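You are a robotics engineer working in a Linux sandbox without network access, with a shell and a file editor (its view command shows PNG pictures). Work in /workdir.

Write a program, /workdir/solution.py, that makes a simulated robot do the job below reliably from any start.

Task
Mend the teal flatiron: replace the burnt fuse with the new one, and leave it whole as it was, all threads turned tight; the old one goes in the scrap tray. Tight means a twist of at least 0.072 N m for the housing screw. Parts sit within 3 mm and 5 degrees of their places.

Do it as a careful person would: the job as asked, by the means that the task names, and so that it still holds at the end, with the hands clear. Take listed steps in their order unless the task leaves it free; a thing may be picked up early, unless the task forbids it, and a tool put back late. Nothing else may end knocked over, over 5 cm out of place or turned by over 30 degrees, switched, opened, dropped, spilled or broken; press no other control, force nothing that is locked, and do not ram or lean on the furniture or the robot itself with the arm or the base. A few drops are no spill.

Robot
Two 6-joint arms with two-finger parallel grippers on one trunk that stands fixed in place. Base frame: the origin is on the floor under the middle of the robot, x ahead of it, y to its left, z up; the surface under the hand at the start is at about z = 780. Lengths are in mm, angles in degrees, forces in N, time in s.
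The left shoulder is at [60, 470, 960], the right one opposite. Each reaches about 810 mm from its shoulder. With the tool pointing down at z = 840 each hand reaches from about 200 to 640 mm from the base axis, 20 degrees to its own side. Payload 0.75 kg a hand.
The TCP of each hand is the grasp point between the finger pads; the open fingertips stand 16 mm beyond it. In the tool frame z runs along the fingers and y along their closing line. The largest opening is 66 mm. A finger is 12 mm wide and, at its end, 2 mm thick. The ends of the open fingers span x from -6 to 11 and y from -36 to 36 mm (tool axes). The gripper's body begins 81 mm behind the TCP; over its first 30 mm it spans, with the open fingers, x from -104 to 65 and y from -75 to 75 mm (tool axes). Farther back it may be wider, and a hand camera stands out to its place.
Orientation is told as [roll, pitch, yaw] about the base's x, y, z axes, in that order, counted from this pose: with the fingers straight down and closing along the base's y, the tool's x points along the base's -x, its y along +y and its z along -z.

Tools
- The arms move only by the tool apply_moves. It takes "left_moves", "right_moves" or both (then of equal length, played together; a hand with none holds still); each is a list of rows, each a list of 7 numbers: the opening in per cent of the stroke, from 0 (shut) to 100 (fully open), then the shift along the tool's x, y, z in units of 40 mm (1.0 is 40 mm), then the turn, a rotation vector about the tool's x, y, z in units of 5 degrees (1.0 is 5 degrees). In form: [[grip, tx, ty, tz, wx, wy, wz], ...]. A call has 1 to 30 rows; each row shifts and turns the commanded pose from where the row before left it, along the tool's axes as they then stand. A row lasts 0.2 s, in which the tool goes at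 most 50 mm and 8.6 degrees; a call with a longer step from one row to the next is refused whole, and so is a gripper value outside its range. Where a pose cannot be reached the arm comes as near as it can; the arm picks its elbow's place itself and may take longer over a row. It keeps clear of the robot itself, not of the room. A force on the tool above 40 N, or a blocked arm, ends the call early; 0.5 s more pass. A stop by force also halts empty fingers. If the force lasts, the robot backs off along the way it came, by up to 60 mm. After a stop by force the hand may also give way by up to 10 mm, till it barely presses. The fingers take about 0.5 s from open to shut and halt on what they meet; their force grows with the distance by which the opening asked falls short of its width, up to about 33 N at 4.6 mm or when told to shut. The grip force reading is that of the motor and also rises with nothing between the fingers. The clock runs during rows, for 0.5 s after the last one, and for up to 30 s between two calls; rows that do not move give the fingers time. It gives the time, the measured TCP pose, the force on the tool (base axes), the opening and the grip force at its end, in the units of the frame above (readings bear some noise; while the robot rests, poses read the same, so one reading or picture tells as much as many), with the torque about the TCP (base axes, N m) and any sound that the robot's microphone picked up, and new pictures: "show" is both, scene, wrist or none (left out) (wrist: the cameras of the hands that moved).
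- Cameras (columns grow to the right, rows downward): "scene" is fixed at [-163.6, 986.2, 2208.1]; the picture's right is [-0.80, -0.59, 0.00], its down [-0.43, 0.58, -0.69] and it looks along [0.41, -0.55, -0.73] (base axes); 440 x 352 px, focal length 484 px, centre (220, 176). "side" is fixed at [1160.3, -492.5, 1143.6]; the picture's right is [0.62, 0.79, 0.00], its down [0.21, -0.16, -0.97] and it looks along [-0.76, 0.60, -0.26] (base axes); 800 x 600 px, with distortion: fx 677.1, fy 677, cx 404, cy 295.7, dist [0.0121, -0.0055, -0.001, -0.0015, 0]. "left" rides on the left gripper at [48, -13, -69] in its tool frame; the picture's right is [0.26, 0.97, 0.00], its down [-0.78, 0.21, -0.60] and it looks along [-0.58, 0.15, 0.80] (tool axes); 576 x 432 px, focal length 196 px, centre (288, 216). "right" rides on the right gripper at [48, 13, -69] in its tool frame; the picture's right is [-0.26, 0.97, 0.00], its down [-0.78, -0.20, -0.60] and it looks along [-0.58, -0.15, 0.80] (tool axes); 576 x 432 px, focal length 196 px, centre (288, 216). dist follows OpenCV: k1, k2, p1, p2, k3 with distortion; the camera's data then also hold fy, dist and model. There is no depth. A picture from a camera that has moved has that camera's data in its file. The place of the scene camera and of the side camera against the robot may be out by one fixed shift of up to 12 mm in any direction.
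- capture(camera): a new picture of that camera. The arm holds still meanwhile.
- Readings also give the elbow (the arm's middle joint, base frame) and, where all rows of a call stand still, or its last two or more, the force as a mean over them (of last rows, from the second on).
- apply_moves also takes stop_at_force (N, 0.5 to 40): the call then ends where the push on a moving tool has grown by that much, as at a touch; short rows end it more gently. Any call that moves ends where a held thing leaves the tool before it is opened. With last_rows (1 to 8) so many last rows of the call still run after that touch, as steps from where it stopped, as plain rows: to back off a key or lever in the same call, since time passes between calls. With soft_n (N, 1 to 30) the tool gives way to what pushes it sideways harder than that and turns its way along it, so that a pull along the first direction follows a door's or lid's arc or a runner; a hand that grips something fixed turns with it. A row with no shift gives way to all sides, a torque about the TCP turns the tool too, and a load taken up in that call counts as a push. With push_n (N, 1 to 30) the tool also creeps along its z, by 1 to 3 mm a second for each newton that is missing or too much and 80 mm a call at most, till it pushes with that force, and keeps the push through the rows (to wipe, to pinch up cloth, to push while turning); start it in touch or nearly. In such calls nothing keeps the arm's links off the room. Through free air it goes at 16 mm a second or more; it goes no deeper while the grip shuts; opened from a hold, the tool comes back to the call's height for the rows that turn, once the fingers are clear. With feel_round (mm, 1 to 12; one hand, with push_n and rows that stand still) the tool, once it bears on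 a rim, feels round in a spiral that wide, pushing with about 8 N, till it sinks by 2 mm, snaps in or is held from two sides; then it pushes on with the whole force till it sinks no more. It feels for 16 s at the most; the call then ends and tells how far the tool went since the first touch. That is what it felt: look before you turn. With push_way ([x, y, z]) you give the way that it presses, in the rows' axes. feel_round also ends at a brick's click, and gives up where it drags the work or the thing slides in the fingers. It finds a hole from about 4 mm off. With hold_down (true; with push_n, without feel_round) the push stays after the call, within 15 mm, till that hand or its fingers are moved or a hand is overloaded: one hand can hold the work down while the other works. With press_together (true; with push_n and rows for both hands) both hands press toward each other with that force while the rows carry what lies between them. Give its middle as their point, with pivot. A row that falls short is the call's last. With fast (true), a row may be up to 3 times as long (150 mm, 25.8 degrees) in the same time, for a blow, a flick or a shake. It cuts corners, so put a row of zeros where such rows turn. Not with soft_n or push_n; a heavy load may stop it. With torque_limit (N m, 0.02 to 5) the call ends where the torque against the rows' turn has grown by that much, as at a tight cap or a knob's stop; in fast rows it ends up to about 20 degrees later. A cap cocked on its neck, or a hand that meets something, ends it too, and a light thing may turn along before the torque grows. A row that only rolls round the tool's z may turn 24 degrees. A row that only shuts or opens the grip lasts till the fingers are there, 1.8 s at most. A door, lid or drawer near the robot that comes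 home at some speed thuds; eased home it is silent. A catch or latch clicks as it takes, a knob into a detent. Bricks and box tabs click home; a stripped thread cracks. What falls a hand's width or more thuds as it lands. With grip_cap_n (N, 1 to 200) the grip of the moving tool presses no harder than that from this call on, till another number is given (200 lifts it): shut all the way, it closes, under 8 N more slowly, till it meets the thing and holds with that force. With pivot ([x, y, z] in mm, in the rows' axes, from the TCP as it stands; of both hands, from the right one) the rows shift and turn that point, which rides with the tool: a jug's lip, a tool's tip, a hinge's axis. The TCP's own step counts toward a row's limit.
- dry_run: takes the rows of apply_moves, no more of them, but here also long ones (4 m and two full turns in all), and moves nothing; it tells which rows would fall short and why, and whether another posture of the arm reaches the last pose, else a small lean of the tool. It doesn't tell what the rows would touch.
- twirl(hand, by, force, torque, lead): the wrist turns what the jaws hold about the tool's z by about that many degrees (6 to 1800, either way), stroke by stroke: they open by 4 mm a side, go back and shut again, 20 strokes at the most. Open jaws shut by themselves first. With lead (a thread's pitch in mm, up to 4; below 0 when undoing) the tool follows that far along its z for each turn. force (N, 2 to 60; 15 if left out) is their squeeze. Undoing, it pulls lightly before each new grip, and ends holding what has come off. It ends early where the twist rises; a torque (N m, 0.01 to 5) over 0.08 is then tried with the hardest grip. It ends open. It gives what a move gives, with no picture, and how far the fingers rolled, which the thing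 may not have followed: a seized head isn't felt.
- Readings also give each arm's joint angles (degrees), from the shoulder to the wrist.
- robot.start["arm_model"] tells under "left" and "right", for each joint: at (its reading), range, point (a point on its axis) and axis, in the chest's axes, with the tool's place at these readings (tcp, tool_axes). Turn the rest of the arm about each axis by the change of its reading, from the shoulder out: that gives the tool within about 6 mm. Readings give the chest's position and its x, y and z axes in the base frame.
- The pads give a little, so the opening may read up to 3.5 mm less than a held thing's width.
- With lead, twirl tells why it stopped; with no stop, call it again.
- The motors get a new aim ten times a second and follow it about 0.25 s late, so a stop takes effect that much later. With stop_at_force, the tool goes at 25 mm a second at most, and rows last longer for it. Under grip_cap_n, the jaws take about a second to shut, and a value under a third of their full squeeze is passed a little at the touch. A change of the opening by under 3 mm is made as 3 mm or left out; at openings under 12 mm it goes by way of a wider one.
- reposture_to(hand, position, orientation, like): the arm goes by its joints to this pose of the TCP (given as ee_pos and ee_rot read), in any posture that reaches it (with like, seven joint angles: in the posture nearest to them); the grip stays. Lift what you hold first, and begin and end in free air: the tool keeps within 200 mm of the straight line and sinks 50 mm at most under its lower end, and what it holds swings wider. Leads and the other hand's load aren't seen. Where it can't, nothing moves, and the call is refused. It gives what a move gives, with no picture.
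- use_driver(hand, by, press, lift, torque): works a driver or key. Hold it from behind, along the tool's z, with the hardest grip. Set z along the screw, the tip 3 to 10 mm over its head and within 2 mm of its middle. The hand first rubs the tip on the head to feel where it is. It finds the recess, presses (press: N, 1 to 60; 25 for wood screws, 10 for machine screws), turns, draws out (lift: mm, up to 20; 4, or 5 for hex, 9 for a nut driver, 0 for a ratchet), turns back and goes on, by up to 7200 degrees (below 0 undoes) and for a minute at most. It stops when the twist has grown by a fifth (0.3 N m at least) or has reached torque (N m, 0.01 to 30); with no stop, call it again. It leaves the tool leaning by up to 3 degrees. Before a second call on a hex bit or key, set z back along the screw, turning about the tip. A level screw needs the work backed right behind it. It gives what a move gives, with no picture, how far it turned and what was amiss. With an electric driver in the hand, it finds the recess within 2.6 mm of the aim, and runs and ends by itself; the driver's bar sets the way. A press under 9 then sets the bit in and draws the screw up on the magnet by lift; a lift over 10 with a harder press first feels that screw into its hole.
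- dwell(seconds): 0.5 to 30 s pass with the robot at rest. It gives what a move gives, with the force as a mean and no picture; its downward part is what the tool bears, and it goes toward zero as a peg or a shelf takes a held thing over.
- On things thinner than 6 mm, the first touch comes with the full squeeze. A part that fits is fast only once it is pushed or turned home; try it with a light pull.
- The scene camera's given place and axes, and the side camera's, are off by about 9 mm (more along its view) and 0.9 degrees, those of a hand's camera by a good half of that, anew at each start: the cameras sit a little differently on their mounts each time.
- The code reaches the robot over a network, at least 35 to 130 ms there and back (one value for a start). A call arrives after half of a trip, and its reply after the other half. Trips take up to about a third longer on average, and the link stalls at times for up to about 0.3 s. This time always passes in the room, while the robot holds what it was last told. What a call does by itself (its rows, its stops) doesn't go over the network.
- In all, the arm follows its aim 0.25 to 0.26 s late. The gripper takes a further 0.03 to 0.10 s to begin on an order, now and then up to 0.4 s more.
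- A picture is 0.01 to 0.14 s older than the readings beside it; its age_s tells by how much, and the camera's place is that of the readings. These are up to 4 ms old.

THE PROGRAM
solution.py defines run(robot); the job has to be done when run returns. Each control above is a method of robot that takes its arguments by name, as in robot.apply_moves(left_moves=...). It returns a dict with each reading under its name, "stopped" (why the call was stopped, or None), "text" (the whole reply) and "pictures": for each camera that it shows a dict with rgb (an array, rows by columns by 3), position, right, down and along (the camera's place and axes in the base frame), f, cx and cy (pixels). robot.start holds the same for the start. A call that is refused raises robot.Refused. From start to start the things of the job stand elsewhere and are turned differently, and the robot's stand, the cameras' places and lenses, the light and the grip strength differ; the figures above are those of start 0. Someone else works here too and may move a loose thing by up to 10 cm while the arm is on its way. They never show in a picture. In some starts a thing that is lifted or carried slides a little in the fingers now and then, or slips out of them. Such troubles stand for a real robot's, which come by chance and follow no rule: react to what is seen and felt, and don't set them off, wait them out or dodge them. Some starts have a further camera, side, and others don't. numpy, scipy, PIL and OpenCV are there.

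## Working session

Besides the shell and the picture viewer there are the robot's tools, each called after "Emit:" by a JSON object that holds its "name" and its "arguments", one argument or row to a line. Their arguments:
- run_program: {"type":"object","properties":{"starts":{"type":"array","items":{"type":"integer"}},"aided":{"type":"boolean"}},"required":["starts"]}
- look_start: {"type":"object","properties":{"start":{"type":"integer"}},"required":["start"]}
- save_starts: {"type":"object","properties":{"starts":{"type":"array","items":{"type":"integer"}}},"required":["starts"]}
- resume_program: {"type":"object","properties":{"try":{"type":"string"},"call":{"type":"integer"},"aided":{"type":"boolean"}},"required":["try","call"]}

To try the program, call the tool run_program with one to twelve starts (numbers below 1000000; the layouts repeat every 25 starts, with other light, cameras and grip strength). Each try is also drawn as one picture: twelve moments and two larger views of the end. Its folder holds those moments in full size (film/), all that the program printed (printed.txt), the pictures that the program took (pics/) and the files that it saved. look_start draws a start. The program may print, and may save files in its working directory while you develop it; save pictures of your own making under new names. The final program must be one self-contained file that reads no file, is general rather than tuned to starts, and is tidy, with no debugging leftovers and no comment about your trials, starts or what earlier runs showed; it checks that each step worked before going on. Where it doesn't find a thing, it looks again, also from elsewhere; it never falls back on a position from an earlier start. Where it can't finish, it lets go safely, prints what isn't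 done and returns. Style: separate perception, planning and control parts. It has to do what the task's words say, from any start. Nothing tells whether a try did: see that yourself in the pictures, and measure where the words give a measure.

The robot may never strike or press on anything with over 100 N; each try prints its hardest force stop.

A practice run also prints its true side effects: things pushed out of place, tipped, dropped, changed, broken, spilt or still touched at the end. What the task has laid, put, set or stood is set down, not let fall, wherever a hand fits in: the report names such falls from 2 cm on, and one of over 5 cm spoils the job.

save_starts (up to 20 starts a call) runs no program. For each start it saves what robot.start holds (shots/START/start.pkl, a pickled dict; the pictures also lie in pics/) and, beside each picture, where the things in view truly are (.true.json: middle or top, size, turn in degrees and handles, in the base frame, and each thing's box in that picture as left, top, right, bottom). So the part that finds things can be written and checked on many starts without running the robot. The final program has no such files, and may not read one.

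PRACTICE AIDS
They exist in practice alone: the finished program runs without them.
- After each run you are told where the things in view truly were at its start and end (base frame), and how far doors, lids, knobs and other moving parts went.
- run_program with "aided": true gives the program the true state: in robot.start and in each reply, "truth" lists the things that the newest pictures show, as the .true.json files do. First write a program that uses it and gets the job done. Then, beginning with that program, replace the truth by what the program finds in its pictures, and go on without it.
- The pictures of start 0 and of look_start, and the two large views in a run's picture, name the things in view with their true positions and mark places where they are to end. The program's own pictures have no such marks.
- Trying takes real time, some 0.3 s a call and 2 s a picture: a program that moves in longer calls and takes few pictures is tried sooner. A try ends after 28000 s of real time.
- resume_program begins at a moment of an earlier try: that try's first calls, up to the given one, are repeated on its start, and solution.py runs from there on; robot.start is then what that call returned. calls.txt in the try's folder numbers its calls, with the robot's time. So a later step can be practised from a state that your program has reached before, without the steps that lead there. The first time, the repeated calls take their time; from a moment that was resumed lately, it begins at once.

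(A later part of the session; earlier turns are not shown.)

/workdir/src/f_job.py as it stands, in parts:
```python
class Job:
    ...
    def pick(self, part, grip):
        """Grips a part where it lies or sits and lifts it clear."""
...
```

```bash
cd /workdir; sed -n 331,640p src/f_job.py
```

```text
    def set_down(self, pose):
        """Stands the held part at a pose on the board or in the tray."""
        part, arm = self.held, self.grip.arm
        self.travel(arm, within_reach(arm, raised(pose, 48) @ self.grip.pose))
        self.weigh_up()
        tool = self.tool_for(pose)
        self.check(arm, arm.line(raised(tool, 16), 8))
        height, _ = arm.sink(tool, beyond=2.0, step=5, bearing=4)
        if height > 7:
            self.back_off(arm)
            raise Mishap("the spot for the %s is taken" % part.name)
        grip = self.grip
        self.release()
        part.pose = pose
        self.locate(part, arm, tool, grip.hold.opening)

    def tool_for(self, pose):
        """The tool's pose that brings the held part to a pose, or to its place if the arm cannot turn it so."""
        tool = pose @ self.grip.pose
        if reachable(self.grip.arm, raised(tool, 15), 604):
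            return tool
        touch = np.array(self.grip.hold.touch)
        return pose @ frame(touch) @ frame(rotation=self.grip.rotation) @ frame(-apply(inverse(self.grip.pose), touch))

    def let_go(self):
        """Stands what the hand still holds on the nearest free spot."""
        if self.held:
            part, grip = self.held, self.grip
            self.back_off(grip.arm, 20)
            spots = self.planner.spots(part, self.bench.others(part))
            for pose in sorted(spots, key=lambda spot: np.linalg.norm(offset(part.pose, spot))):
                if self.planner.can_hold(grip, part, pose, self.planner.LIFT, self.planner.obstacles(part)):
                    return self.set_down(pose)
            raise Stuck("no room to set the %s down" % part.name)

    def take_off(self, part, next_parts):
        if part in self.bench.loose:
            grip = self.any_grip(part)
            return self.locate(part, grip.arm, part.pose @ grip.pose, grip.hold.opening)
        later = [self.parts["burnt fuse"], self.parts["new fuse"]]
        move = self.planner.parking([part] + next_parts, later)
        if move:
            list(self.overviews([(apply(move.pose, part.middle), 0)]))
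            move = self.planner.parking([part] + next_parts, later)
        if not move:
            list(self.overviews([(apply(self.bench.board.pose, (x, -60, 0)), 0) for x in (-250, 0, 250)]))
            raise Mishap("no room for the " + part.name)
        self.pick(part, move.grip)
        self.set_down(move.pose)

    def open_up(self, housing, next_parts):
        """Takes the housing off; if a screw still holds it, both get some more turns."""
        for end in SCREWS:
            self.undo(end)
        try:
            self.take_off(housing, next_parts)
        except Caught:
            self.out = dict.fromkeys(SCREWS, self.THREAD - 1.5)
            raise

    def any_grip(self, part):
        grips = self.planner.first_grips(part)
        if not grips:
            raise Stuck("the %s is out of reach" % part.name)
        return grips[0]

    def bring(self, part, goals, way):
        """Gets a part into a grip that reaches one of its goals, by way of the board if need be."""
        for _ in range(3):
            move, direct = self.planner.carry(part, goals, way)
            if move is None:
                raise Mishap("no grip takes the %s to its place" % part.name)
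            self.pick(part, move.grip)
            if direct:
                return move.pose
            self.set_down(move.pose)
        raise Mishap("the %s does not get within reach" % part.name)

    def scrap(self, fuse):
        for view in self.overviews([(self.tray.place, 0)]):
            if not self.bench.confirm(self.tray, [view], (8, 8, 0.7, 0.3, 0.3, 6)):
                self.search(self.tray, self.tray.place)
        floor = self.tray.pose[2, 3] + TRAY_FLOOR
        goals = [self.bench.laid(fuse, self.tray.place, heading(self.tray.pose) + yaw, floor) for yaw in range(0, 360, 30)]
        self.set_down(self.bring(fuse, goals, self.planner.LIFT))

    def put_on(self, part):
        if part not in self.bench.loose:
            grip = self.any_grip(part)
            return self.locate(self.iron, grip.arm, self.iron.pose @ grip.pose, grip.hold.opening)
        way = self.planner.way_out(part)
        turned = inverse(self.iron.pose) @ self.bring(part, part.seats(self.iron.pose), way)
        arm = self.grip.arm
        self.travel(arm, shifted(self.iron.pose @ turned, way[-1] + (0, 0, 6)) @ self.grip.pose)
        for aside in spiral(13):
            view = self.weigh_up()
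            seen = self.bench.sighting(self.iron, [view], (1.5, 1.5, 0.5, 0.2, 0.2, 1))
            if seen.quality > 0.55 and seen.count > 60:
                self.iron.pose = seen.pose
            tool = self.tool_for(shifted(self.iron.pose @ turned, aside))
            if self.insert(part, tool):
                break
            self.check(arm, arm.line(raised(tool, part.mouth + 8), 5))
        else:
            raise Mishap("the %s does not go in" % part.name)
        self.leave_in_seat()
        self.locate(self.iron, arm, tool, self.grip.hold.opening)

    def insert(self, part, tool):
        """Lowers the held part into its seat. Returns whether it went home."""
        arm = self.grip.arm
        over = raised(tool, part.mouth + 5)
        self.check(arm, arm.line(over, 6))
        arm.settle(over, (0.4, 0.4, 2))
        arm.sounds = ""
        height, bears = arm.sink(tool, beyond=4.0, bearing=6)
        self.check(arm)
        if height > 3.5 or not bears:
            return False
        for force in (part.snap, part.snap + 6) if part.snap else ():
            if "snap" not in arm.sounds:
                arm.press(force)
        if part.snap and "snap" not in arm.sounds:
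            arm.resync()
            return False
        return True

    # The needle

    def free_needle(self, needle):
        """Pulls the needle out of its catch and leaves it in the housing."""
        self.any_grip(needle)
        grip = next(self.planner.steadied_first(needle, self.planner.first_grips(needle)))
        arm = grip.arm
        with self.steadied(grip):
            self.close_on(self.iron, grip)
            tool = arm.pose
            self.check(arm, arm.line(raised(tool, 12), 3))
            free = arm.popped or grip.helper is not None and arm.force[2] > -5
            arm.sink(raised(tool, 3 * free), step=5)
            arm.grip(grip.hold.opening)
            self.back_off(arm)
        if not free:
            raise Mishap("the needle does not come free")
        self.iron.shapes = [LOOSE_NEEDLE if shape is NEEDLE else shape for shape in self.iron.shapes]
        self.parts["housing"].shapes = [HOUSING, LOOSE_NEEDLE]

    def seat_needle(self, needle):
        self.iron.shapes = [NEEDLE if shape is LOOSE_NEEDLE else shape for shape in self.iron.shapes]
        grip = self.any_grip(needle)
        arm = grip.arm
        self.locate(self.iron, arm, self.iron.pose @ grip.pose, 20)
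        top = apply(self.iron.pose, (NEEDLE_X, 0, NEEDLE.high[2]))
        tool = frame(top, (self.iron.pose @ grip.pose)[:3, :3]) @ frame((-PAD_X, 0, -TIP_Z))
        arm.opening = 6.0
        self.check(arm, arm.line(raised(tool, 14), 10))
        arm.settle(raised(tool, 14), (0.8, 0.8, 3))
        arm.sounds = ""
        height, _ = arm.sink(tool, beyond=4.0)
        for force in (needle.snap, needle.snap + 6, needle.snap + 12):
            if height < 6 and "snap" not in arm.sounds:
                arm.press(force)
        arm.resync()
        self.back_off(arm)
        if "snap" not in arm.sounds:
            raise Mishap("the needle does not snap home")

    # The screws

    def stand_over(self, end):
        stance = self.planner.stance(end)
        if stance is None:
            raise Stuck("the %s screw is out of reach" % end)
        arm = stance.arm
        self.iron.shapes = [shape for shape in self.iron.shapes if shape is not HEADS[end]]
        self.locate(self.iron, arm, stance_pose(stance, self.iron.pose, 0, 0), 22)
        for height in (24, 14):
            self.check(arm, arm.line(stance_pose(stance, self.iron.pose, height, 0), 12))
        arm.grip(self.STROKE_OPENING + 2, 1)
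        self.sight_screw(stance)
        return stance

    def sight_screw(self, stance):
        """Corrects the iron's pose from a view of a screw's head."""
        view = self.look(stance.arm)
        known = self.bench.confirm(self.iron, [view], Bench.CLOSE)
        height = DECK + 1.6 + self.PITCH * np.clip(self.out[stance.end], 0, self.THREAD)
        place = apply(self.iron.pose, (SCREWS[stance.end], 0, height))
        found = find_head(view, place)
        if found is not None:
            self.iron.pose = shifted(self.iron.pose, found - place)
        elif not known:
            self.back_off(stance.arm, 25)
            raise Mishap("the %s screw is not where it was" % stance.end)

    def astray(self, stance, roll):
        """Whether the fingers stand too far from a screw's middle for a good grip."""
        error = offset(stance.arm.pose, stance_pose(stance, self.iron.pose, 0, roll))
        return np.linalg.norm(error[:2]) > 1.7 or np.linalg.norm(error[3:]) > 2.5

    def ready(self, stance, roll, bearing):
        """Brings the open fingers round the screw's head and lets them bear on the deck."""
        arm, tool = stance.arm, stance_pose(stance, self.iron.pose, 0, roll)
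        for _ in range(4):
            height = arm.pose[2, 3] - tool[2, 3]
            if height > 4 or self.astray(stance, roll):
                over = raised(tool, max(height, 4))
                arm.resync()
                self.check(arm, arm.line(over))
                arm.settle(over, (0.7, 0.7, 2.5), 4)
            height, bears = arm.sink(tool, beyond=6, step=2.5, bearing=bearing, free=0.0)
            if height > 3.3:
                break
            if bears and not self.astray(stance, roll):
                return
        self.back_off(arm, 25)
        raise Mishap("the fingers do not get round the %s screw" % stance.end)

    def turn_screw(self, stance, goal, hard=False):
        """Strokes until a screw must be so many turns out, at the least that it follows the fingers."""
        arm, end, misses = stance.arm, stance.end, 0
        sense = np.sign(self.out[end] - goal)
        swing, bearing = (12 * sense, 5) if hard else (stance.swing * sense, 3)
        arm.roll(swing - turn_of(inverse(stance_pose(stance, self.iron.pose, 0, 0)) @ arm.pose)[2], rest=0)
        while sense * (self.out[end] - goal) > 0:
            self.ready(stance, swing, bearing)
            for _ in range(4):
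                stopped = arm.strokes(3, 2 * swing, self.STROKE_OPENING)
                if stopped or not 6 < arm.gap < 10:
                    misses += 1
                    break
                self.out[end] -= 6 * swing / 360 * 0.8 * np.cos(np.radians(stance.lean)) ** 2
                if sense * (self.out[end] - goal) <= 0 or self.astray(stance, swing):
                    break
            if stopped:
                arm.resync()
            arm.grip(self.STROKE_OPENING, 1)
            self.sight_screw(stance)
            if misses > 6:
                self.back_off(arm, 25)
                raise Mishap("the fingers do not get the %s screw" % end)

    def stands_out(self, stance, height):
        """Feels, from a touch on the deck, whether a screw's head reaches to a height over it."""
        arm = stance.arm
        tool = stance_pose(stance, self.iron.pose, 0, 0)
        over = raised(tool, arm.pose[2, 3] - tool[2, 3] + height)
        self.check(arm, arm.line(over))
        arm.settle(over, (0.8, 0.8, 0.6))
        arm.grip(0, 3)
        there = arm.gap > 4
        arm.grip(self.STROKE_OPENING)
        return there

    def undo(self, end):
        free = self.THREAD + self.SPARE_TURNS
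        if self.out[end] >= free:
            return
        stance = self.stand_over(end)
        if self.out[end] < 1:
            self.turn_screw(stance, self.out[end] + 0.25, hard=True)
        self.turn_screw(stance, free)
        out = self.stands_out(stance, 5.5)
        self.back_off(stance.arm, 25)
        if not out:
            self.out[end] = 0.0
            raise Mishap("the %s screw has not come out" % end)

    def do_up(self, end):
        self.out[end] = np.clip(self.out[end], 0, self.THREAD)
        stance = self.stand_over(end)
        self.turn_screw(stance, -self.SPARE_TURNS)
        self.turn_screw(stance, self.out[end] - 0.4, hard=True)
        out = self.stands_out(stance, 4.5)
        self.back_off(stance.arm, 25)
        if out:
            self.out[end] = self.THREAD
            raise Mishap("the %s screw has not gone in" % end)
        self.iron.shapes.append(HEADS[end])


def spiral(count):
    """Small shifts to try, the nearest first."""
    yield np.zeros(3)
    for k in range(count - 1):
        angle = 2.4 * k
        yield 0.75 * np.sqrt(k) * np.array([np.cos(angle), np.sin(angle), 0])


def run(robot):
    Job(robot).run()
```

```bash
cd /workdir
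for n in 100 104 110 112; do echo "=== $n"; grep -E '==|\*\*|!!' runs/057_start$n/log.txt | cut -c1-170 | grep -v "heard" ; done
```

```text
=== 100
   0.0    0 == find the iron, the new fuse and the scrap tray wall 0
 167.3   72 == take the heel rest off wall 199
 248.5  122 == free the needle wall 355
 300.2  157 == undo the nose screw wall 482
 418.4  226   !! [] stopped in row 24 (left hand): the held thing left the tool; the commanded pose is now the measured one F [-1.1  0.   0.5]
 443.0  242   !! [] stopped in row 14 (left hand): the held thing left the tool; the commanded pose is now the measured one F [-0.2  0.5  1.2]
 491.9  274   !! [] stopped in row 24 (left hand): the held thing left the tool; the commanded pose is now the measured one F [-1.3  0.9 -0.6]
 686.5  384  ** Mishap the fingers do not get the nose screw
 686.5  384 == undo the nose screw wall 1362
 837.5  482 == undo the rear screw wall 1625
 918.6  523   !! [] stopped in row 8 (right hand): the held thing left the tool; the commanded pose is now the measured one F [-0.7 -0.1  0.1]
 935.1  534   !! [] stopped in row 24 (right hand): the held thing left the tool; the commanded pose is now the measured one F [-1.1 -0.6 -0.4]
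1255.3  726 == take the housing off wall 2460
1308.0  760 == take the tank off wall 2502
1354.7  793 == take the skirt off wall 2536
1397.3  821 == put the burnt fuse in the scrap tray wall 2567
1453.8  858 == fit the new fuse wall 2599
1496.0  892 == put the skirt on wall 2627
1556.2  935 == put the tank on wall 2669
1600.6  973 == put the housing on wall 2703
1649.5 1011 == turn the nose screw tight wall 2749
1857.7 1139   !! [] stopped in row 24 (left hand): the held thing left the tool; the commanded pose is now the measured one F [-0.6 -0.1 -0.3]
1975.8 1214   !! [] stopped in row 24 (left hand): the held thing left the tool; the commanded pose is now the measured one F [ 1.1 -1.   2.5]
2024.1 1237  ** Mishap the fingers do not get the nose screw
2024.1 1237 == turn the nose screw tight wall 3317
2045.1 1252   !! [] stopped in row 24 (left hand): the held thing left the tool; the commanded pose is now the measured one F [ 0.8 -0.5  0.3]
2095.3 1284   !! [] stopped in row 24 (left hand): the held thing left the tool; the commanded pose is now the measured one F [ 0.4 -0.8  0.1]
2128.1 1304   !! [] stopped in row 24 (left hand): the held thing left the tool; the commanded pose is now the measured one F [ 0.6 -0.5  1.2]
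2141.8 1313   !! [] stopped in row 24 (left hand): the held thing left the tool; the commanded pose is now the measured one F [-0.6  0.6  0.5]
2160.9 1327   !! [] stopped in row 24 (left hand): the held thing left the tool; the commanded pose is now the measured one F [ 0.8 -0.9  1.4]
2164.3 1331  ** Mishap the fingers do not get the nose screw
2164.3 1331 == turn the nose screw tight wall 3515
2215.6 1364   !! [] stopped in row 24 (left hand): the held thing left the tool; the commanded pose is now the measured one F [-0.5  0.   0.7]
2284.3 1409  ** Mishap the fingers do not get the nose screw
2284.3 1409 == turn the nose screw tight wall 3677
2332.5 1439   !! [] stopped in row 24 (left hand): the held thing left the tool; the commanded pose is now the measured one F [ 0.9 -1.7  0.9]
2347.3 1450   !! [] stopped in row 16 (left hand): the held thing left the tool; the commanded pose is now the measured one F [ 1.1 -0.7  0.5]
2452.0 1489 == turn the rear screw tight wall 3942
2480.6 1509   ** Mishap the fingers do not get round the rear screw
2480.6 1509 == turn the rear screw tight wall 3963
2496.6 1518   ** Mishap the iron was not where it had been
2496.6 1518 == turn the rear screw tight wall 3975
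2528.7 1537  ** Mishap the rear screw is not where it was
2528.7 1537 == turn the rear screw tight wall 4007
2543.9 1546   ** Mishap the iron was not where it had been
2543.9 1546 == turn the rear screw tight wall 4018
2893.8 1764  !! [] stopped in row 4 (right hand): the torque grew by the amount asked; the commanded pose is now the measured one F [-2.1 -2.5  1.4]
3009.4 1841  ** Mishap the rear screw is not where it was
3009.4 1841 ** Stuck the rear screw is not where it was
3016.1 1843 == end wall 4690
=== 104
   0.0    0 == find the iron, the new fuse and the scrap tray wall 0
 167.4   75 == take the heel rest off wall 195
 242.9  124 == free the needle wall 336
 284.6  153 == undo the nose screw wall 425
 340.5  190   !! [] stopped in row 24 (left hand): the held thing left the tool; the commanded pose is now the measured one F [-0.1 -0.6  0. ]
 369.1  210   !! [] stopped in row 24 (left hand): the held thing left the tool; the commanded pose is now the measured one F [0.4 0.8 5.2]
 430.6  253   !! [] stopped in row 24 (left hand): the held thing left the tool; the commanded pose is now the measured one F [ 1.3 -1.8  0.7]
 774.9  493 == undo the rear screw wall 1527
1116.4  719   !! [] stopped in row 13 (right hand): the force on the tool passed its limit at 40 N (the readings are from after the stop); the commanded pose is now the m
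1185.4  768 == take the housing off wall 2464
1224.3  795    ** Caught the housing does not come free
1224.3  795 == take the housing off wall 2494
1526.0  979 == take the tank off wall 2900
1571.7 1012 == take the skirt off wall 2933
1616.3 1041 == put the burnt fuse in the scrap tray wall 2967
1667.3 1076 == fit the new fuse wall 2999
1714.9 1115 == put the skirt on wall 3033
1784.0 1171 == put the tank on wall 3083
1822.7 1206 == put the housing on wall 3113
1868.5 1243 == turn the nose screw tight wall 3157
2110.9 1393  !! [] stopped in row 4 (left hand): the torque grew by the amount asked; the commanded pose is now the measured one F [-2.1  1.4  0.1]
2226.8 1471  !! [] stopped in row 2 (left hand): the torque grew by the amount asked; the commanded pose is now the measured one F [-1.5  0.1 -0.4]
2254.0 1490  !! [] stopped in row 3 (left hand): the torque grew by the amount asked; the commanded pose is now the measured one F [-1.1  0.5  4.2]
2261.6 1496  !! [] stopped in row 4 (left hand): the torque grew by the amount asked; the commanded pose is now the measured one F [0.3 0.4 2.3]
2296.4 1522   !! [] stopped in row 16 (left hand): the held thing left the tool; the commanded pose is now the measured one F [-2.  -0.1 -0.4]
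2330.1 1546  ** Mishap the fingers do not get the nose screw
2330.1 1546 == turn the nose screw tight wall 3831
2469.2 1628   !! [] stopped in row 24 (left hand): the held thing left the tool; the commanded pose is now the measured one F [ 1.5 -0.6  0.2]
2496.6 1649 == turn the rear screw tight wall 4058
2742.7 1801  !! [] stopped in row 4 (right hand): the torque grew by the amount asked; the commanded pose is now the measured one F [-1.5 -1.9  0.9]
2772.7 1823  !! [] stopped in row 4 (right hand): the torque grew by the amount asked; the commanded pose is now the measured one F [-0.8 -1.5  1.4]
2842.2 1869  !! [] stopped in row 4 (right hand): the held thing left the tool; the commanded pose is now the measured one F [1.3 1.5 0.3]
2859.6 1881   !! [] stopped in row 24 (right hand): the held thing left the tool; the commanded pose is now the measured one F [-0.1  1.3  0.9]
2891.6 1905  !! [] stopped in row 3 (right hand): the torque grew by the amount asked; the commanded pose is now the measured one F [-1.8 -0.7 -0.7]
2920.8 1926  !! [] stopped in row 4 (right hand): the torque grew by the amount asked; the commanded pose is now the measured one F [-0.4 -0.1  0. ]
2929.4 1932  !! [] stopped in row 4 (right hand): the held thing left the tool; the commanded pose is now the measured one F [-0.5 -1.  -0.9]
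2970.8 1962  ** Mishap the fingers do not get the rear screw
2970.8 1962 == turn the rear screw tight wall 4756
2993.8 1980   !! [] stopped in row 24 (right hand): the held thing left the tool; the commanded pose is now the measured one F [ 0.3  1.3 -0.4]
3017.7 2001 == end wall 4801
=== 110
   0.0    0 == find the iron, the new fuse and the scrap tray wall 0
 169.2   74 == take the heel rest off wall 201
 252.7  124 == free the needle wall 345
 303.2  157 == undo the nose screw wall 463
 458.8  256   !! [] stopped in row 24 (left hand): the held thing left the tool; the commanded pose is now the measured one F [-2.4  0.7  0.7]
 763.3  450 == undo the rear screw wall 1459
1176.9  727 == take the housing off wall 2386
1241.8  763 == take the tank off wall 2442
1285.2  795 == take the skirt off wall 2472
1333.7  831 == put the burnt fuse in the scrap tray wall 2502
1393.7  870 == fit the new fuse wall 2538
1446.6  907 == put the skirt on wall 2572
1504.4  951 == put the tank on wall 2611
1542.8  985 == put the housing on wall 2640
1607.5 1040 == turn the nose screw tight wall 2693
1725.5 1121  ** Mishap the fingers do not get the nose screw
1725.5 1121 == turn the nose screw tight wall 2858
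1842.2 1206  ** Mishap the fingers do not get the nose screw
1842.2 1206 == turn the nose screw tight wall 3026
1963.1 1294  ** Mishap the fingers do not get the nose screw
1963.1 1294 == turn the nose screw tight wall 3199
2073.0 1371  ** Mishap the fingers do not get the nose screw
2073.0 1371 == turn the nose screw tight wall 3384
2189.6 1455  ** Mishap the fingers do not get the nose screw
2189.6 1455 ** Stuck the fingers do not get the nose screw
2195.3 1457 == end wall 3557
=== 112
   0.0    0 == find the iron, the new fuse and the scrap tray wall 0
 184.1   81 == take the heel rest off wall 218
 275.1  132 == free the needle wall 386
 321.9  163 == undo the nose screw wall 494
 433.8  240   !! [] stopped in row 24 (left hand): the held thing left the tool; the commanded pose is now the measured one F [-0.5  0.   2.6]
 730.6  404 == undo the rear screw wall 1396
1144.4  655 == take the housing off wall 2331
1205.5  691 == take the tank off wall 2381
1248.8  720 == take the skirt off wall 2409
1295.8  753 == put the burnt fuse in the scrap tray wall 2438
1319.8  765     ** Mishap the iron is not where it was
1319.8  765 == put the burnt fuse in the scrap tray wall 2449
1334.3  775     ** Mishap the iron is not where it was
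1334.3  775 == put the burnt fuse in the scrap tray wall 2457
1350.4  785     ** Mishap the iron is not where it was
1350.4  785 == put the burnt fuse in the scrap tray wall 2465
1399.6  820 == fit the new fuse wall 2495
1444.9  852 == put the skirt on wall 2522
1461.7  864     !! [] stopped in row 5 (left hand): the held thing left the tool; the commanded pose is now the measured one F [ 0.5  0.  -2.9]
1462.5  865      ** Mishap the skirt slipped from the fingers
1462.5  865 == put the skirt on wall 2532
1508.8  904 == put the tank on wall 2566
1553.1  940 == put the housing on wall 2595
1686.6 1051 == turn the nose screw tight wall 2730
1937.8 1214  !! [] stopped in row 4 (left hand): the torque grew by the amount asked; the commanded pose is now the measured one F [-1.3  2.3  1.8]
1996.3 1253  !! [] stopped in row 4 (left hand): the torque grew by the amount asked; the commanded pose is now the measured one F [-0.4  1.7 -0.7]
2058.1 1294  !! [] stopped in row 4 (left hand): the torque grew by the amount asked; the commanded pose is now the measured one F [ 1.2 -0.1  6.3]
2086.6 1313  !! [] stopped in row 4 (left hand): the torque grew by the amount asked; the commanded pose is now the measured one F [-0.3  0.1  1.3]
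2145.2 1347  !! [] stopped in row 3 (left hand): the torque grew by the amount asked; the commanded pose is now the measured one F [-1.7  2.2  4.8]
2152.9 1353  !! [] stopped in row 3 (left hand): the torque grew by the amount asked; the commanded pose is now the measured one F [-0.5 -0.1  3.4]
2176.7 1370  !! [] stopped in row 3 (left hand): the torque grew by the amount asked; the commanded pose is now the measured one F [-0.2  0.3  2.4]
2204.0 1389  !! [] stopped in row 3 (left hand): the torque grew by the amount asked; the commanded pose is now the measured one F [1.6 1.1 4.4]
2238.0 1414  !! [] stopped in row 3 (left hand): the torque grew by the amount asked; the commanded pose is now the measured one F [-0.5  0.7  4.4]
2245.7 1420  !! [] stopped in row 4 (left hand): the torque grew by the amount asked; the commanded pose is now the measured one F [ 0.  -1.   1.2]
2268.7 1436  !! [] stopped in row 3 (left hand): the torque grew by the amount asked; the commanded pose is now the measured one F [-0.3 -0.7  3.9]
2280.4 1445  ** Mishap the fingers do not get the nose screw
2280.4 1445 == turn the nose screw tight wall 3728
2308.3 1466   !! [] stopped in row 24 (left hand): the held thing left the tool; the commanded pose is now the measured one F [ 1.3  0.1 -0.5]
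2360.2 1503  !! [] stopped in row 3 (left hand): the torque grew by the amount asked; the commanded pose is now the measured one F [ 1.1 -1.   0.8]
2391.8 1524  !! [] stopped in row 3 (left hand): the torque grew by the amount asked; the commanded pose is now the measured one F [-0.3 -1.   2.7]
2399.1 1530  !! [] stopped in row 3 (left hand): the torque grew by the amount asked; the commanded pose is now the measured one F [ 0.9  0.1 -0.1]
2425.7 1549  !! [] stopped in row 3 (left hand): the torque grew by the amount asked; the commanded pose is now the measured one F [-0.7  0.7  4.9]
2433.2 1555  !! [] stopped in row 3 (left hand): the torque grew by the amount asked; the commanded pose is now the measured one F [ 0.8 -0.2 -0.3]
2457.7 1572  !! [] stopped in row 4 (left hand): the torque grew by the amount asked; the commanded pose is now the measured one F [-1.6  2.4  6.6]
2484.9 1591  !! [] stopped in row 3 (left hand): the torque grew by the amount asked; the commanded pose is now the measured one F [-0.4 -0.8  3.8]
2518.9 1616  !! [] stopped in row 3 (left hand): the torque grew by the amount asked; the commanded pose is now the measured one F [-0.2 -0.1  2.3]
2526.2 1622  !! [] stopped in row 3 (left hand): the torque grew by the amount asked; the commanded pose is now the measured one F [-0.7  1.   2.4]
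2545.6 1635  !! [] stopped in row 3 (left hand): the torque grew by the amount asked; the commanded pose is now the measured one F [0.1 0.1 3.6]
2557.3 1644  ** Mishap the fingers do not get the nose screw
2557.3 1644 == turn the nose screw tight wall 4093
2592.8 1672  !! [] stopped in row 3 (left hand): the torque grew by the amount asked; the commanded pose is now the measured one F [0.  0.9 4.5]
2600.4 1678  !! [] stopped in row 3 (left hand): the torque grew by the amount asked; the commanded pose is now the measured one F [ 0.9 -0.3  0.5]
2619.3 1690  !! [] stopped in row 3 (left hand): the torque grew by the amount asked; the commanded pose is now the measured one F [ 0.4 -1.1  3.1]
2627.1 1696  !! [] stopped in row 3 (left hand): the torque grew by the amount asked; the commanded pose is now the measured one F [ 0.8 -0.3  0.8]
2651.8 1714  !! [] stopped in row 3 (left hand): the torque grew by the amount asked; the commanded pose is now the measured one F [ 0.9 -0.7  4. ]
2659.2 1720  !! [] stopped in row 3 (left hand): the torque grew by the amount asked; the commanded pose is now the measured one F [ 0.7 -0.2  1.2]
2713.2 1758  !! [] stopped in row 3 (left hand): the torque grew by the amount asked; the commanded pose is now the measured one F [ 1.1 -0.1  4.7]
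2720.9 1764  !! [] stopped in row 3 (left hand): the torque grew by the amount asked; the commanded pose is now the measured one F [ 1.7 -0.7 -0.4]
2743.3 1780  !! [] stopped in row 3 (left hand): the torque grew by the amount asked; the commanded pose is now the measured one F [-1.6 -0.5  1. ]
2750.9 1786  !! [] stopped in row 3 (left hand): the torque grew by the amount asked; the commanded pose is now the measured one F [ 1.7 -0.2 -0.8]
2778.8 1807  !! [] stopped in row 3 (left hand): the torque grew by the amount asked; the commanded pose is now the measured one F [ 3.1 -2.1  1.8]
2787.0 1813  !! [] stopped in row 3 (left hand): the held thing left the tool; the commanded pose is now the measured one F [ 0.6 -2.3 -0.1]
2802.7 1823   !! [] stopped in row 24 (left hand): the held thing left the tool; the commanded pose is now the measured one F [-0.7  0.   2.2]
2821.7 1837  !! [] stopped in row 3 (left hand): the torque grew by the amount asked; the commanded pose is now the measured one F [0.9 0.1 4.3]
2829.3 1843  !! [] stopped in row 3 (left hand): the torque grew by the amount asked; the commanded pose is now the measured one F [0.5 0.8 2.2]
2834.9 1848  ** Mishap the fingers do not get the nose screw
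2834.9 1848 == turn the nose screw tight wall 4456
2866.1 1873  !! [] stopped in row 3 (left hand): the torque grew by the amount asked; the commanded pose is now the measured one F [ 0.7 -0.7  3.3]
2873.9 1879  !! [] stopped in row 3 (left hand): the torque grew by the amount asked; the commanded pose is now the measured one F [ 1.5 -0.9  1. ]
2897.9 1896  !! [] stopped in row 3 (left hand): the torque grew by the amount asked; the commanded pose is now the measured one F [-1.6  1.6  2.1]
2905.4 1902  !! [] stopped in row 3 (left hand): the torque grew by the amount asked; the commanded pose is now the measured one F [0.6 0.2 0.4]
2924.6 1914  !! [] stopped in row 3 (left hand): the torque grew by the amount asked; the commanded pose is now the measured one F [ 1.6 -0.8  3.5]
2932.4 1920  !! [] stopped in row 3 (left hand): the torque grew by the amount asked; the commanded pose is now the measured one F [ 1.  -0.7  2. ]
2950.6 1932   !! [] stopped in row 24 (left hand): the held thing left the tool; the commanded pose is now the measured one F [-0.2 -0.3  0.2]
2971.4 1947  !! [] stopped in row 4 (left hand): the torque grew by the amount asked; the commanded pose is now the measured one F [-1.7  3.3  5.8]
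3001.2 1969  !! [] stopped in row 3 (left hand): the torque grew by the amount asked; the commanded pose is now the measured one F [ 0.8 -0.5  5.8]
3008.6 1975  !! [] stopped in row 3 (left hand): the torque grew by the amount asked; the commanded pose is now the measured one F [1.4 1.5 3.8]
3035.8 1996  !! [] stopped in row 2 (left hand): the torque grew by the amount asked; the commanded pose is now the measured one F [ 0.9 -0.6  2. ]
3044.2 2002  !! [] stopped in row 4 (left hand): the torque grew by the amount asked; the commanded pose is now the measured one F [-0.5  0.6  4.8]
3078.6 2027  !! [] stopped in row 3 (left hand): the held thing left the tool; the commanded pose is now the measured one F [-0.8  0.4 -0.1]
3098.9 2042 == end wall 4801
```

```bash
cd /workdir; for n in 100 104 110 112; do echo "=== $n"; grep -E 'PROBE' runs/057_start$n/log.txt | cut -c1-170 | head -40; done
```

```text
=== 100
2889.2 1761  PROBE rear out 0.43 lim 0.020 free gap 7.6 rolled 21.2 lead 0.52 spring -0.01 tz -0.03 0.00 -0.00 Fz 0.3
2896.9 1767  PROBE rear out 0.43 lim 0.040 TRIP gap 7.6 rolled 21.4 lead 0.00 spring -0.05 tz 0.00 -0.01 0.02 Fz -0.2
=== 104
2113.7 1396  PROBE nose out 1.81 lim 0.020 TRIP gap 7.8 rolled 19.2 lead 0.00 spring -0.36 tz 0.09 0.01 -0.00 Fz -0.3
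2118.8 1400  PROBE nose out 1.81 lim 0.040 free gap 8.1 rolled 21.8 lead 0.07 spring 0.06 tz 0.03 -0.02 -0.01 Fz -0.8
2167.8 1431  PROBE nose out 1.26 lim 0.020 free gap 7.8 rolled 21.5 lead 0.17 spring 0.01 tz 0.04 -0.00 0.01 Fz 1.4
2174.5 1435  PROBE nose out 1.26 lim 0.040 free gap 7.6 rolled 21.6 lead 0.27 spring -0.00 tz 0.05 -0.02 -0.02 Fz 0.8
2230.1 1474  PROBE nose out 1.26 lim 0.020 TRIP gap 7.6 rolled 2.2 lead 0.00 spring -0.83 tz 0.05 0.10 -0.02 Fz 0.0
2235.2 1478  PROBE nose out 1.26 lim 0.040 free gap 7.0 rolled 21.9 lead -0.03 spring 0.09 tz 0.01 0.01 -0.01 Fz -0.1
2256.9 1493  PROBE nose out 1.26 lim 0.020 TRIP gap 7.6 rolled 17.2 lead 0.00 spring -0.73 tz 0.03 0.06 -0.00 Fz -0.9
2264.7 1499  PROBE nose out 1.26 lim 0.040 TRIP gap 7.6 rolled 21.3 lead 0.00 spring -0.12 tz 0.03 -0.00 0.00 Fz -0.5
2684.0 1761  PROBE rear out 2.92 lim 0.020 free gap 7.8 rolled 21.6 lead 0.39 spring -0.05 tz 0.03 -0.04 0.01 Fz 0.5
2690.7 1765  PROBE rear out 2.92 lim 0.040 free gap 7.8 rolled 21.3 lead 0.36 spring -0.10 tz 0.01 -0.03 0.02 Fz 1.3
2745.7 1804  PROBE rear out 2.37 lim 0.020 TRIP gap 7.8 rolled 16.5 lead 0.00 spring -0.49 tz 0.06 0.02 -0.02 Fz -0.5
2751.3 1808  PROBE rear out 2.37 lim 0.040 free gap 7.8 rolled 21.0 lead 0.76 spring 0.33 tz -0.03 -0.06 -0.01 Fz -0.6
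2775.6 1826  PROBE rear out 2.09 lim 0.020 TRIP gap 7.8 rolled 20.2 lead 0.00 spring -0.10 tz -0.04 0.02 -0.01 Fz -0.3
2781.7 1830  PROBE rear out 2.09 lim 0.040 free gap 7.6 rolled 21.6 lead 0.38 spring 0.42 tz 0.06 -0.06 0.02 Fz -0.3
2837.5 1866  PROBE rear out 1.54 lim 0.020 free gap 0.0 rolled 21.7 lead 0.43 spring 0.01 tz 0.03 -0.03 0.02 Fz 0.3
2845.1 1872  PROBE rear out 1.54 lim 0.040 TRIP gap 7.0 rolled 21.6 lead 0.00 spring -0.07 tz 0.05 -0.04 -0.02 Fz -0.6
2868.3 1889  PROBE rear out 1.54 lim 0.020 free gap 0.0 rolled 21.6 lead 0.21 spring 0.09 tz -0.02 0.01 0.03 Fz 0.1
2873.5 1893  PROBE rear out 1.54 lim 0.040 free gap 0.0 rolled 21.6 lead 0.34 spring 0.21 tz 0.01 -0.03 0.00 Fz 0.2
2894.7 1908  PROBE rear out 1.54 lim 0.020 TRIP gap 7.6 rolled 13.5 lead 0.00 spring -0.47 tz 0.02 0.04 -0.05 Fz -1.0
2900.5 1912  PROBE rear out 1.54 lim 0.040 free gap 7.6 rolled 21.6 lead 0.46 spring 0.29 tz -0.00 -0.04 -0.01 Fz -0.2
2923.7 1929  PROBE rear out 1.54 lim 0.020 TRIP gap 7.6 rolled 19.4 lead 0.00 spring -0.50 tz 0.02 0.04 -0.02 Fz -0.4
2932.4 1935  PROBE rear out 1.54 lim 0.040 TRIP gap 7.3 rolled 21.8 lead 0.00 spring 0.06 tz 0.02 0.01 0.00 Fz -1.0
=== 110
=== 112
1910.2 1196  PROBE nose out 2.92 lim 0.020 free gap 7.8 rolled 21.3 lead 0.68 spring 0.59 tz 0.02 -0.06 -0.03 Fz 6.4
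1916.2 1200  PROBE nose out 2.92 lim 0.040 free gap 7.9 rolled 21.5 lead 0.12 spring 0.54 tz 0.04 -0.04 -0.03 Fz 5.3
1940.7 1217  PROBE nose out 2.65 lim 0.020 TRIP gap 7.9 rolled 19.7 lead 0.00 spring -0.12 tz 0.01 0.07 0.00 Fz 0.5
1947.2 1221  PROBE nose out 2.65 lim 0.040 free gap 7.8 rolled 21.5 lead 0.26 spring -0.00 tz 0.05 -0.04 0.02 Fz -0.8
1969.9 1236  PROBE nose out 2.37 lim 0.020 free gap 7.8 rolled 21.3 lead 0.39 spring 0.25 tz 0.04 -0.04 -0.01 Fz 5.2
1976.2 1240  PROBE nose out 2.37 lim 0.040 free gap 7.8 rolled 21.8 lead 0.15 spring 0.04 tz 0.01 0.00 -0.00 Fz 5.5
1999.4 1256  PROBE nose out 2.09 lim 0.020 TRIP gap 7.8 rolled 19.6 lead 0.00 spring -0.61 tz 0.01 0.04 -0.01 Fz 0.0
2005.8 1260  PROBE nose out 2.09 lim 0.040 free gap 7.9 rolled 21.7 lead 0.35 spring -0.00 tz 0.01 -0.01 -0.03 Fz -0.5
2030.2 1276  PROBE nose out 2.09 lim 0.020 free gap 7.6 rolled 21.6 lead 0.37 spring 0.30 tz 0.02 -0.02 -0.00 Fz 3.8
2036.5 1280  PROBE nose out 2.09 lim 0.040 free gap 7.6 rolled 21.3 lead 0.62 spring 0.81 tz 0.04 -0.01 -0.02 Fz 4.0
2061.0 1297  PROBE nose out 1.81 lim 0.020 TRIP gap 7.8 rolled 21.3 lead 0.00 spring 0.00 tz 0.06 0.01 0.03 Fz -1.3
2067.8 1301  PROBE nose out 1.81 lim 0.040 free gap 7.9 rolled 21.7 lead 0.21 spring 0.03 tz -0.01 -0.03 -0.03 Fz -1.1
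2089.6 1316  PROBE nose out 1.54 lim 0.020 TRIP gap 7.8 rolled 19.9 lead 0.00 spring -0.50 tz -0.02 0.04 0.04 Fz -0.7
2095.9 1320  PROBE nose out 1.54 lim 0.040 free gap 7.6 rolled 21.9 lead -0.12 spring 0.00 tz -0.01 -0.04 -0.01 Fz 0.4
2120.6 1331  PROBE nose out 0.98 lim 0.020 free gap 7.3 rolled 21.7 lead 0.24 spring 0.30 tz 0.02 -0.04 0.01 Fz 3.7
2127.0 1335  PROBE nose out 0.98 lim 0.040 free gap 7.6 rolled 21.2 lead 0.73 spring 0.66 tz -0.00 -0.10 -0.02 Fz 4.8
2148.8 1350  PROBE nose out 0.71 lim 0.020 TRIP gap 7.6 rolled 3.6 lead 0.00 spring -0.39 tz 0.05 0.14 0.01 Fz -0.1
2156.3 1356  PROBE nose out 0.71 lim 0.040 TRIP gap 7.3 rolled 11.5 lead 0.00 spring 0.04 tz 0.04 0.06 0.02 Fz -0.9
2179.8 1373  PROBE nose out 0.71 lim 0.020 TRIP gap 7.6 rolled 15.9 lead 0.00 spring -0.29 tz 0.01 0.08 0.02 Fz -1.2
2185.6 1377  PROBE nose out 0.71 lim 0.040 free gap 6.6 rolled 21.3 lead 0.55 spring 0.51 tz -0.01 -0.04 -0.02 Fz -0.7
2207.0 1392  PROBE nose out 0.71 lim 0.020 TRIP gap 7.6 rolled 15.1 lead 0.00 spring -0.91 tz 0.05 0.11 0.01 Fz -1.1
2212.7 1396  PROBE nose out 0.71 lim 0.040 free gap 6.6 rolled 21.5 lead 0.23 spring 0.01 tz 0.08 -0.05 -0.04 Fz -0.3
2241.1 1417  PROBE nose out 0.71 lim 0.020 TRIP gap 7.5 rolled 15.4 lead 0.00 spring -0.88 tz 0.04 0.10 -0.05 Fz -0.8
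2249.3 1423  PROBE nose out 0.71 lim 0.040 TRIP gap 7.3 rolled 18.2 lead 0.00 spring -0.81 tz 0.04 0.04 0.02 Fz -0.7
2271.8 1439  PROBE nose out 0.71 lim 0.020 TRIP gap 7.5 rolled 14.4 lead 0.00 spring -0.79 tz -0.01 0.07 -0.01 Fz 0.1
2277.7 1443  PROBE nose out 0.71 lim 0.040 free gap 6.8 rolled 21.6 lead 0.18 spring 0.27 tz -0.02 -0.04 -0.02 Fz 0.1
2332.6 1484  PROBE nose out 0.71 lim 0.020 free gap 0.0 rolled 21.6 lead 0.31 spring 0.29 tz 0.01 -0.04 -0.04 Fz 3.8
2338.2 1488  PROBE nose out 0.71 lim 0.040 free gap 6.5 rolled 21.1 lead 0.62 spring 0.44 tz -0.04 -0.06 -0.03 Fz 7.3
2363.8 1506  PROBE nose out 0.71 lim 0.020 TRIP gap 7.3 rolled 6.7 lead 0.00 spring -0.40 tz 0.04 0.08 -0.03 Fz -1.3
2370.1 1510  PROBE nose out 0.71 lim 0.040 free gap 7.3 rolled 22.3 lead -0.25 spring -0.34 tz 0.04 -0.02 -0.01 Fz -1.1
2395.1 1527  PROBE nose out 0.43 lim 0.020 TRIP gap 7.3 rolled 9.1 lead 0.00 spring -0.39 tz 0.04 0.09 0.01 Fz -0.7
2402.4 1533  PROBE nose out 0.43 lim 0.040 TRIP gap 7.3 rolled 10.5 lead 0.00 spring -0.68 tz 0.02 0.05 -0.00 Fz -0.4
2429.0 1552  PROBE nose out 0.43 lim 0.020 TRIP gap 7.6 rolled 10.9 lead 0.00 spring -1.00 tz 0.04 0.08 -0.06 Fz 0.0
2436.5 1558  PROBE nose out 0.43 lim 0.040 TRIP gap 7.3 rolled 11.4 lead 0.00 spring -0.20 tz 0.05 0.08 -0.01 Fz -0.8
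2460.8 1575  PROBE nose out 0.43 lim 0.020 TRIP gap 6.6 rolled 20.7 lead 0.00 spring -0.08 tz 0.04 -0.00 0.04 Fz 0.0
2466.5 1579  PROBE nose out 0.43 lim 0.040 free gap 0.0 rolled 21.5 lead 0.30 spring 0.22 tz -0.03 -0.02 0.02 Fz 0.1
2488.2 1594  PROBE nose out 0.43 lim 0.020 TRIP gap 7.5 rolled 12.7 lead 0.00 spring -0.08 tz 0.06 0.07 0.02 Fz -0.7
2494.2 1598  PROBE nose out 0.43 lim 0.040 free gap 6.6 rolled 21.4 lead 0.37 spring 0.06 tz -0.02 -0.03 0.00 Fz -0.3
2522.0 1619  PROBE nose out 0.15 lim 0.020 TRIP gap 7.6 rolled 10.6 lead 0.00 spring -0.39 tz 0.06 0.06 -0.05 Fz -0.2
2529.4 1625  PROBE nose out 0.15 lim 0.040 TRIP gap 7.3 rolled 12.5 lead 0.00 spring -0.13 tz 0.09 0.04 -0.01 Fz -0.6
```

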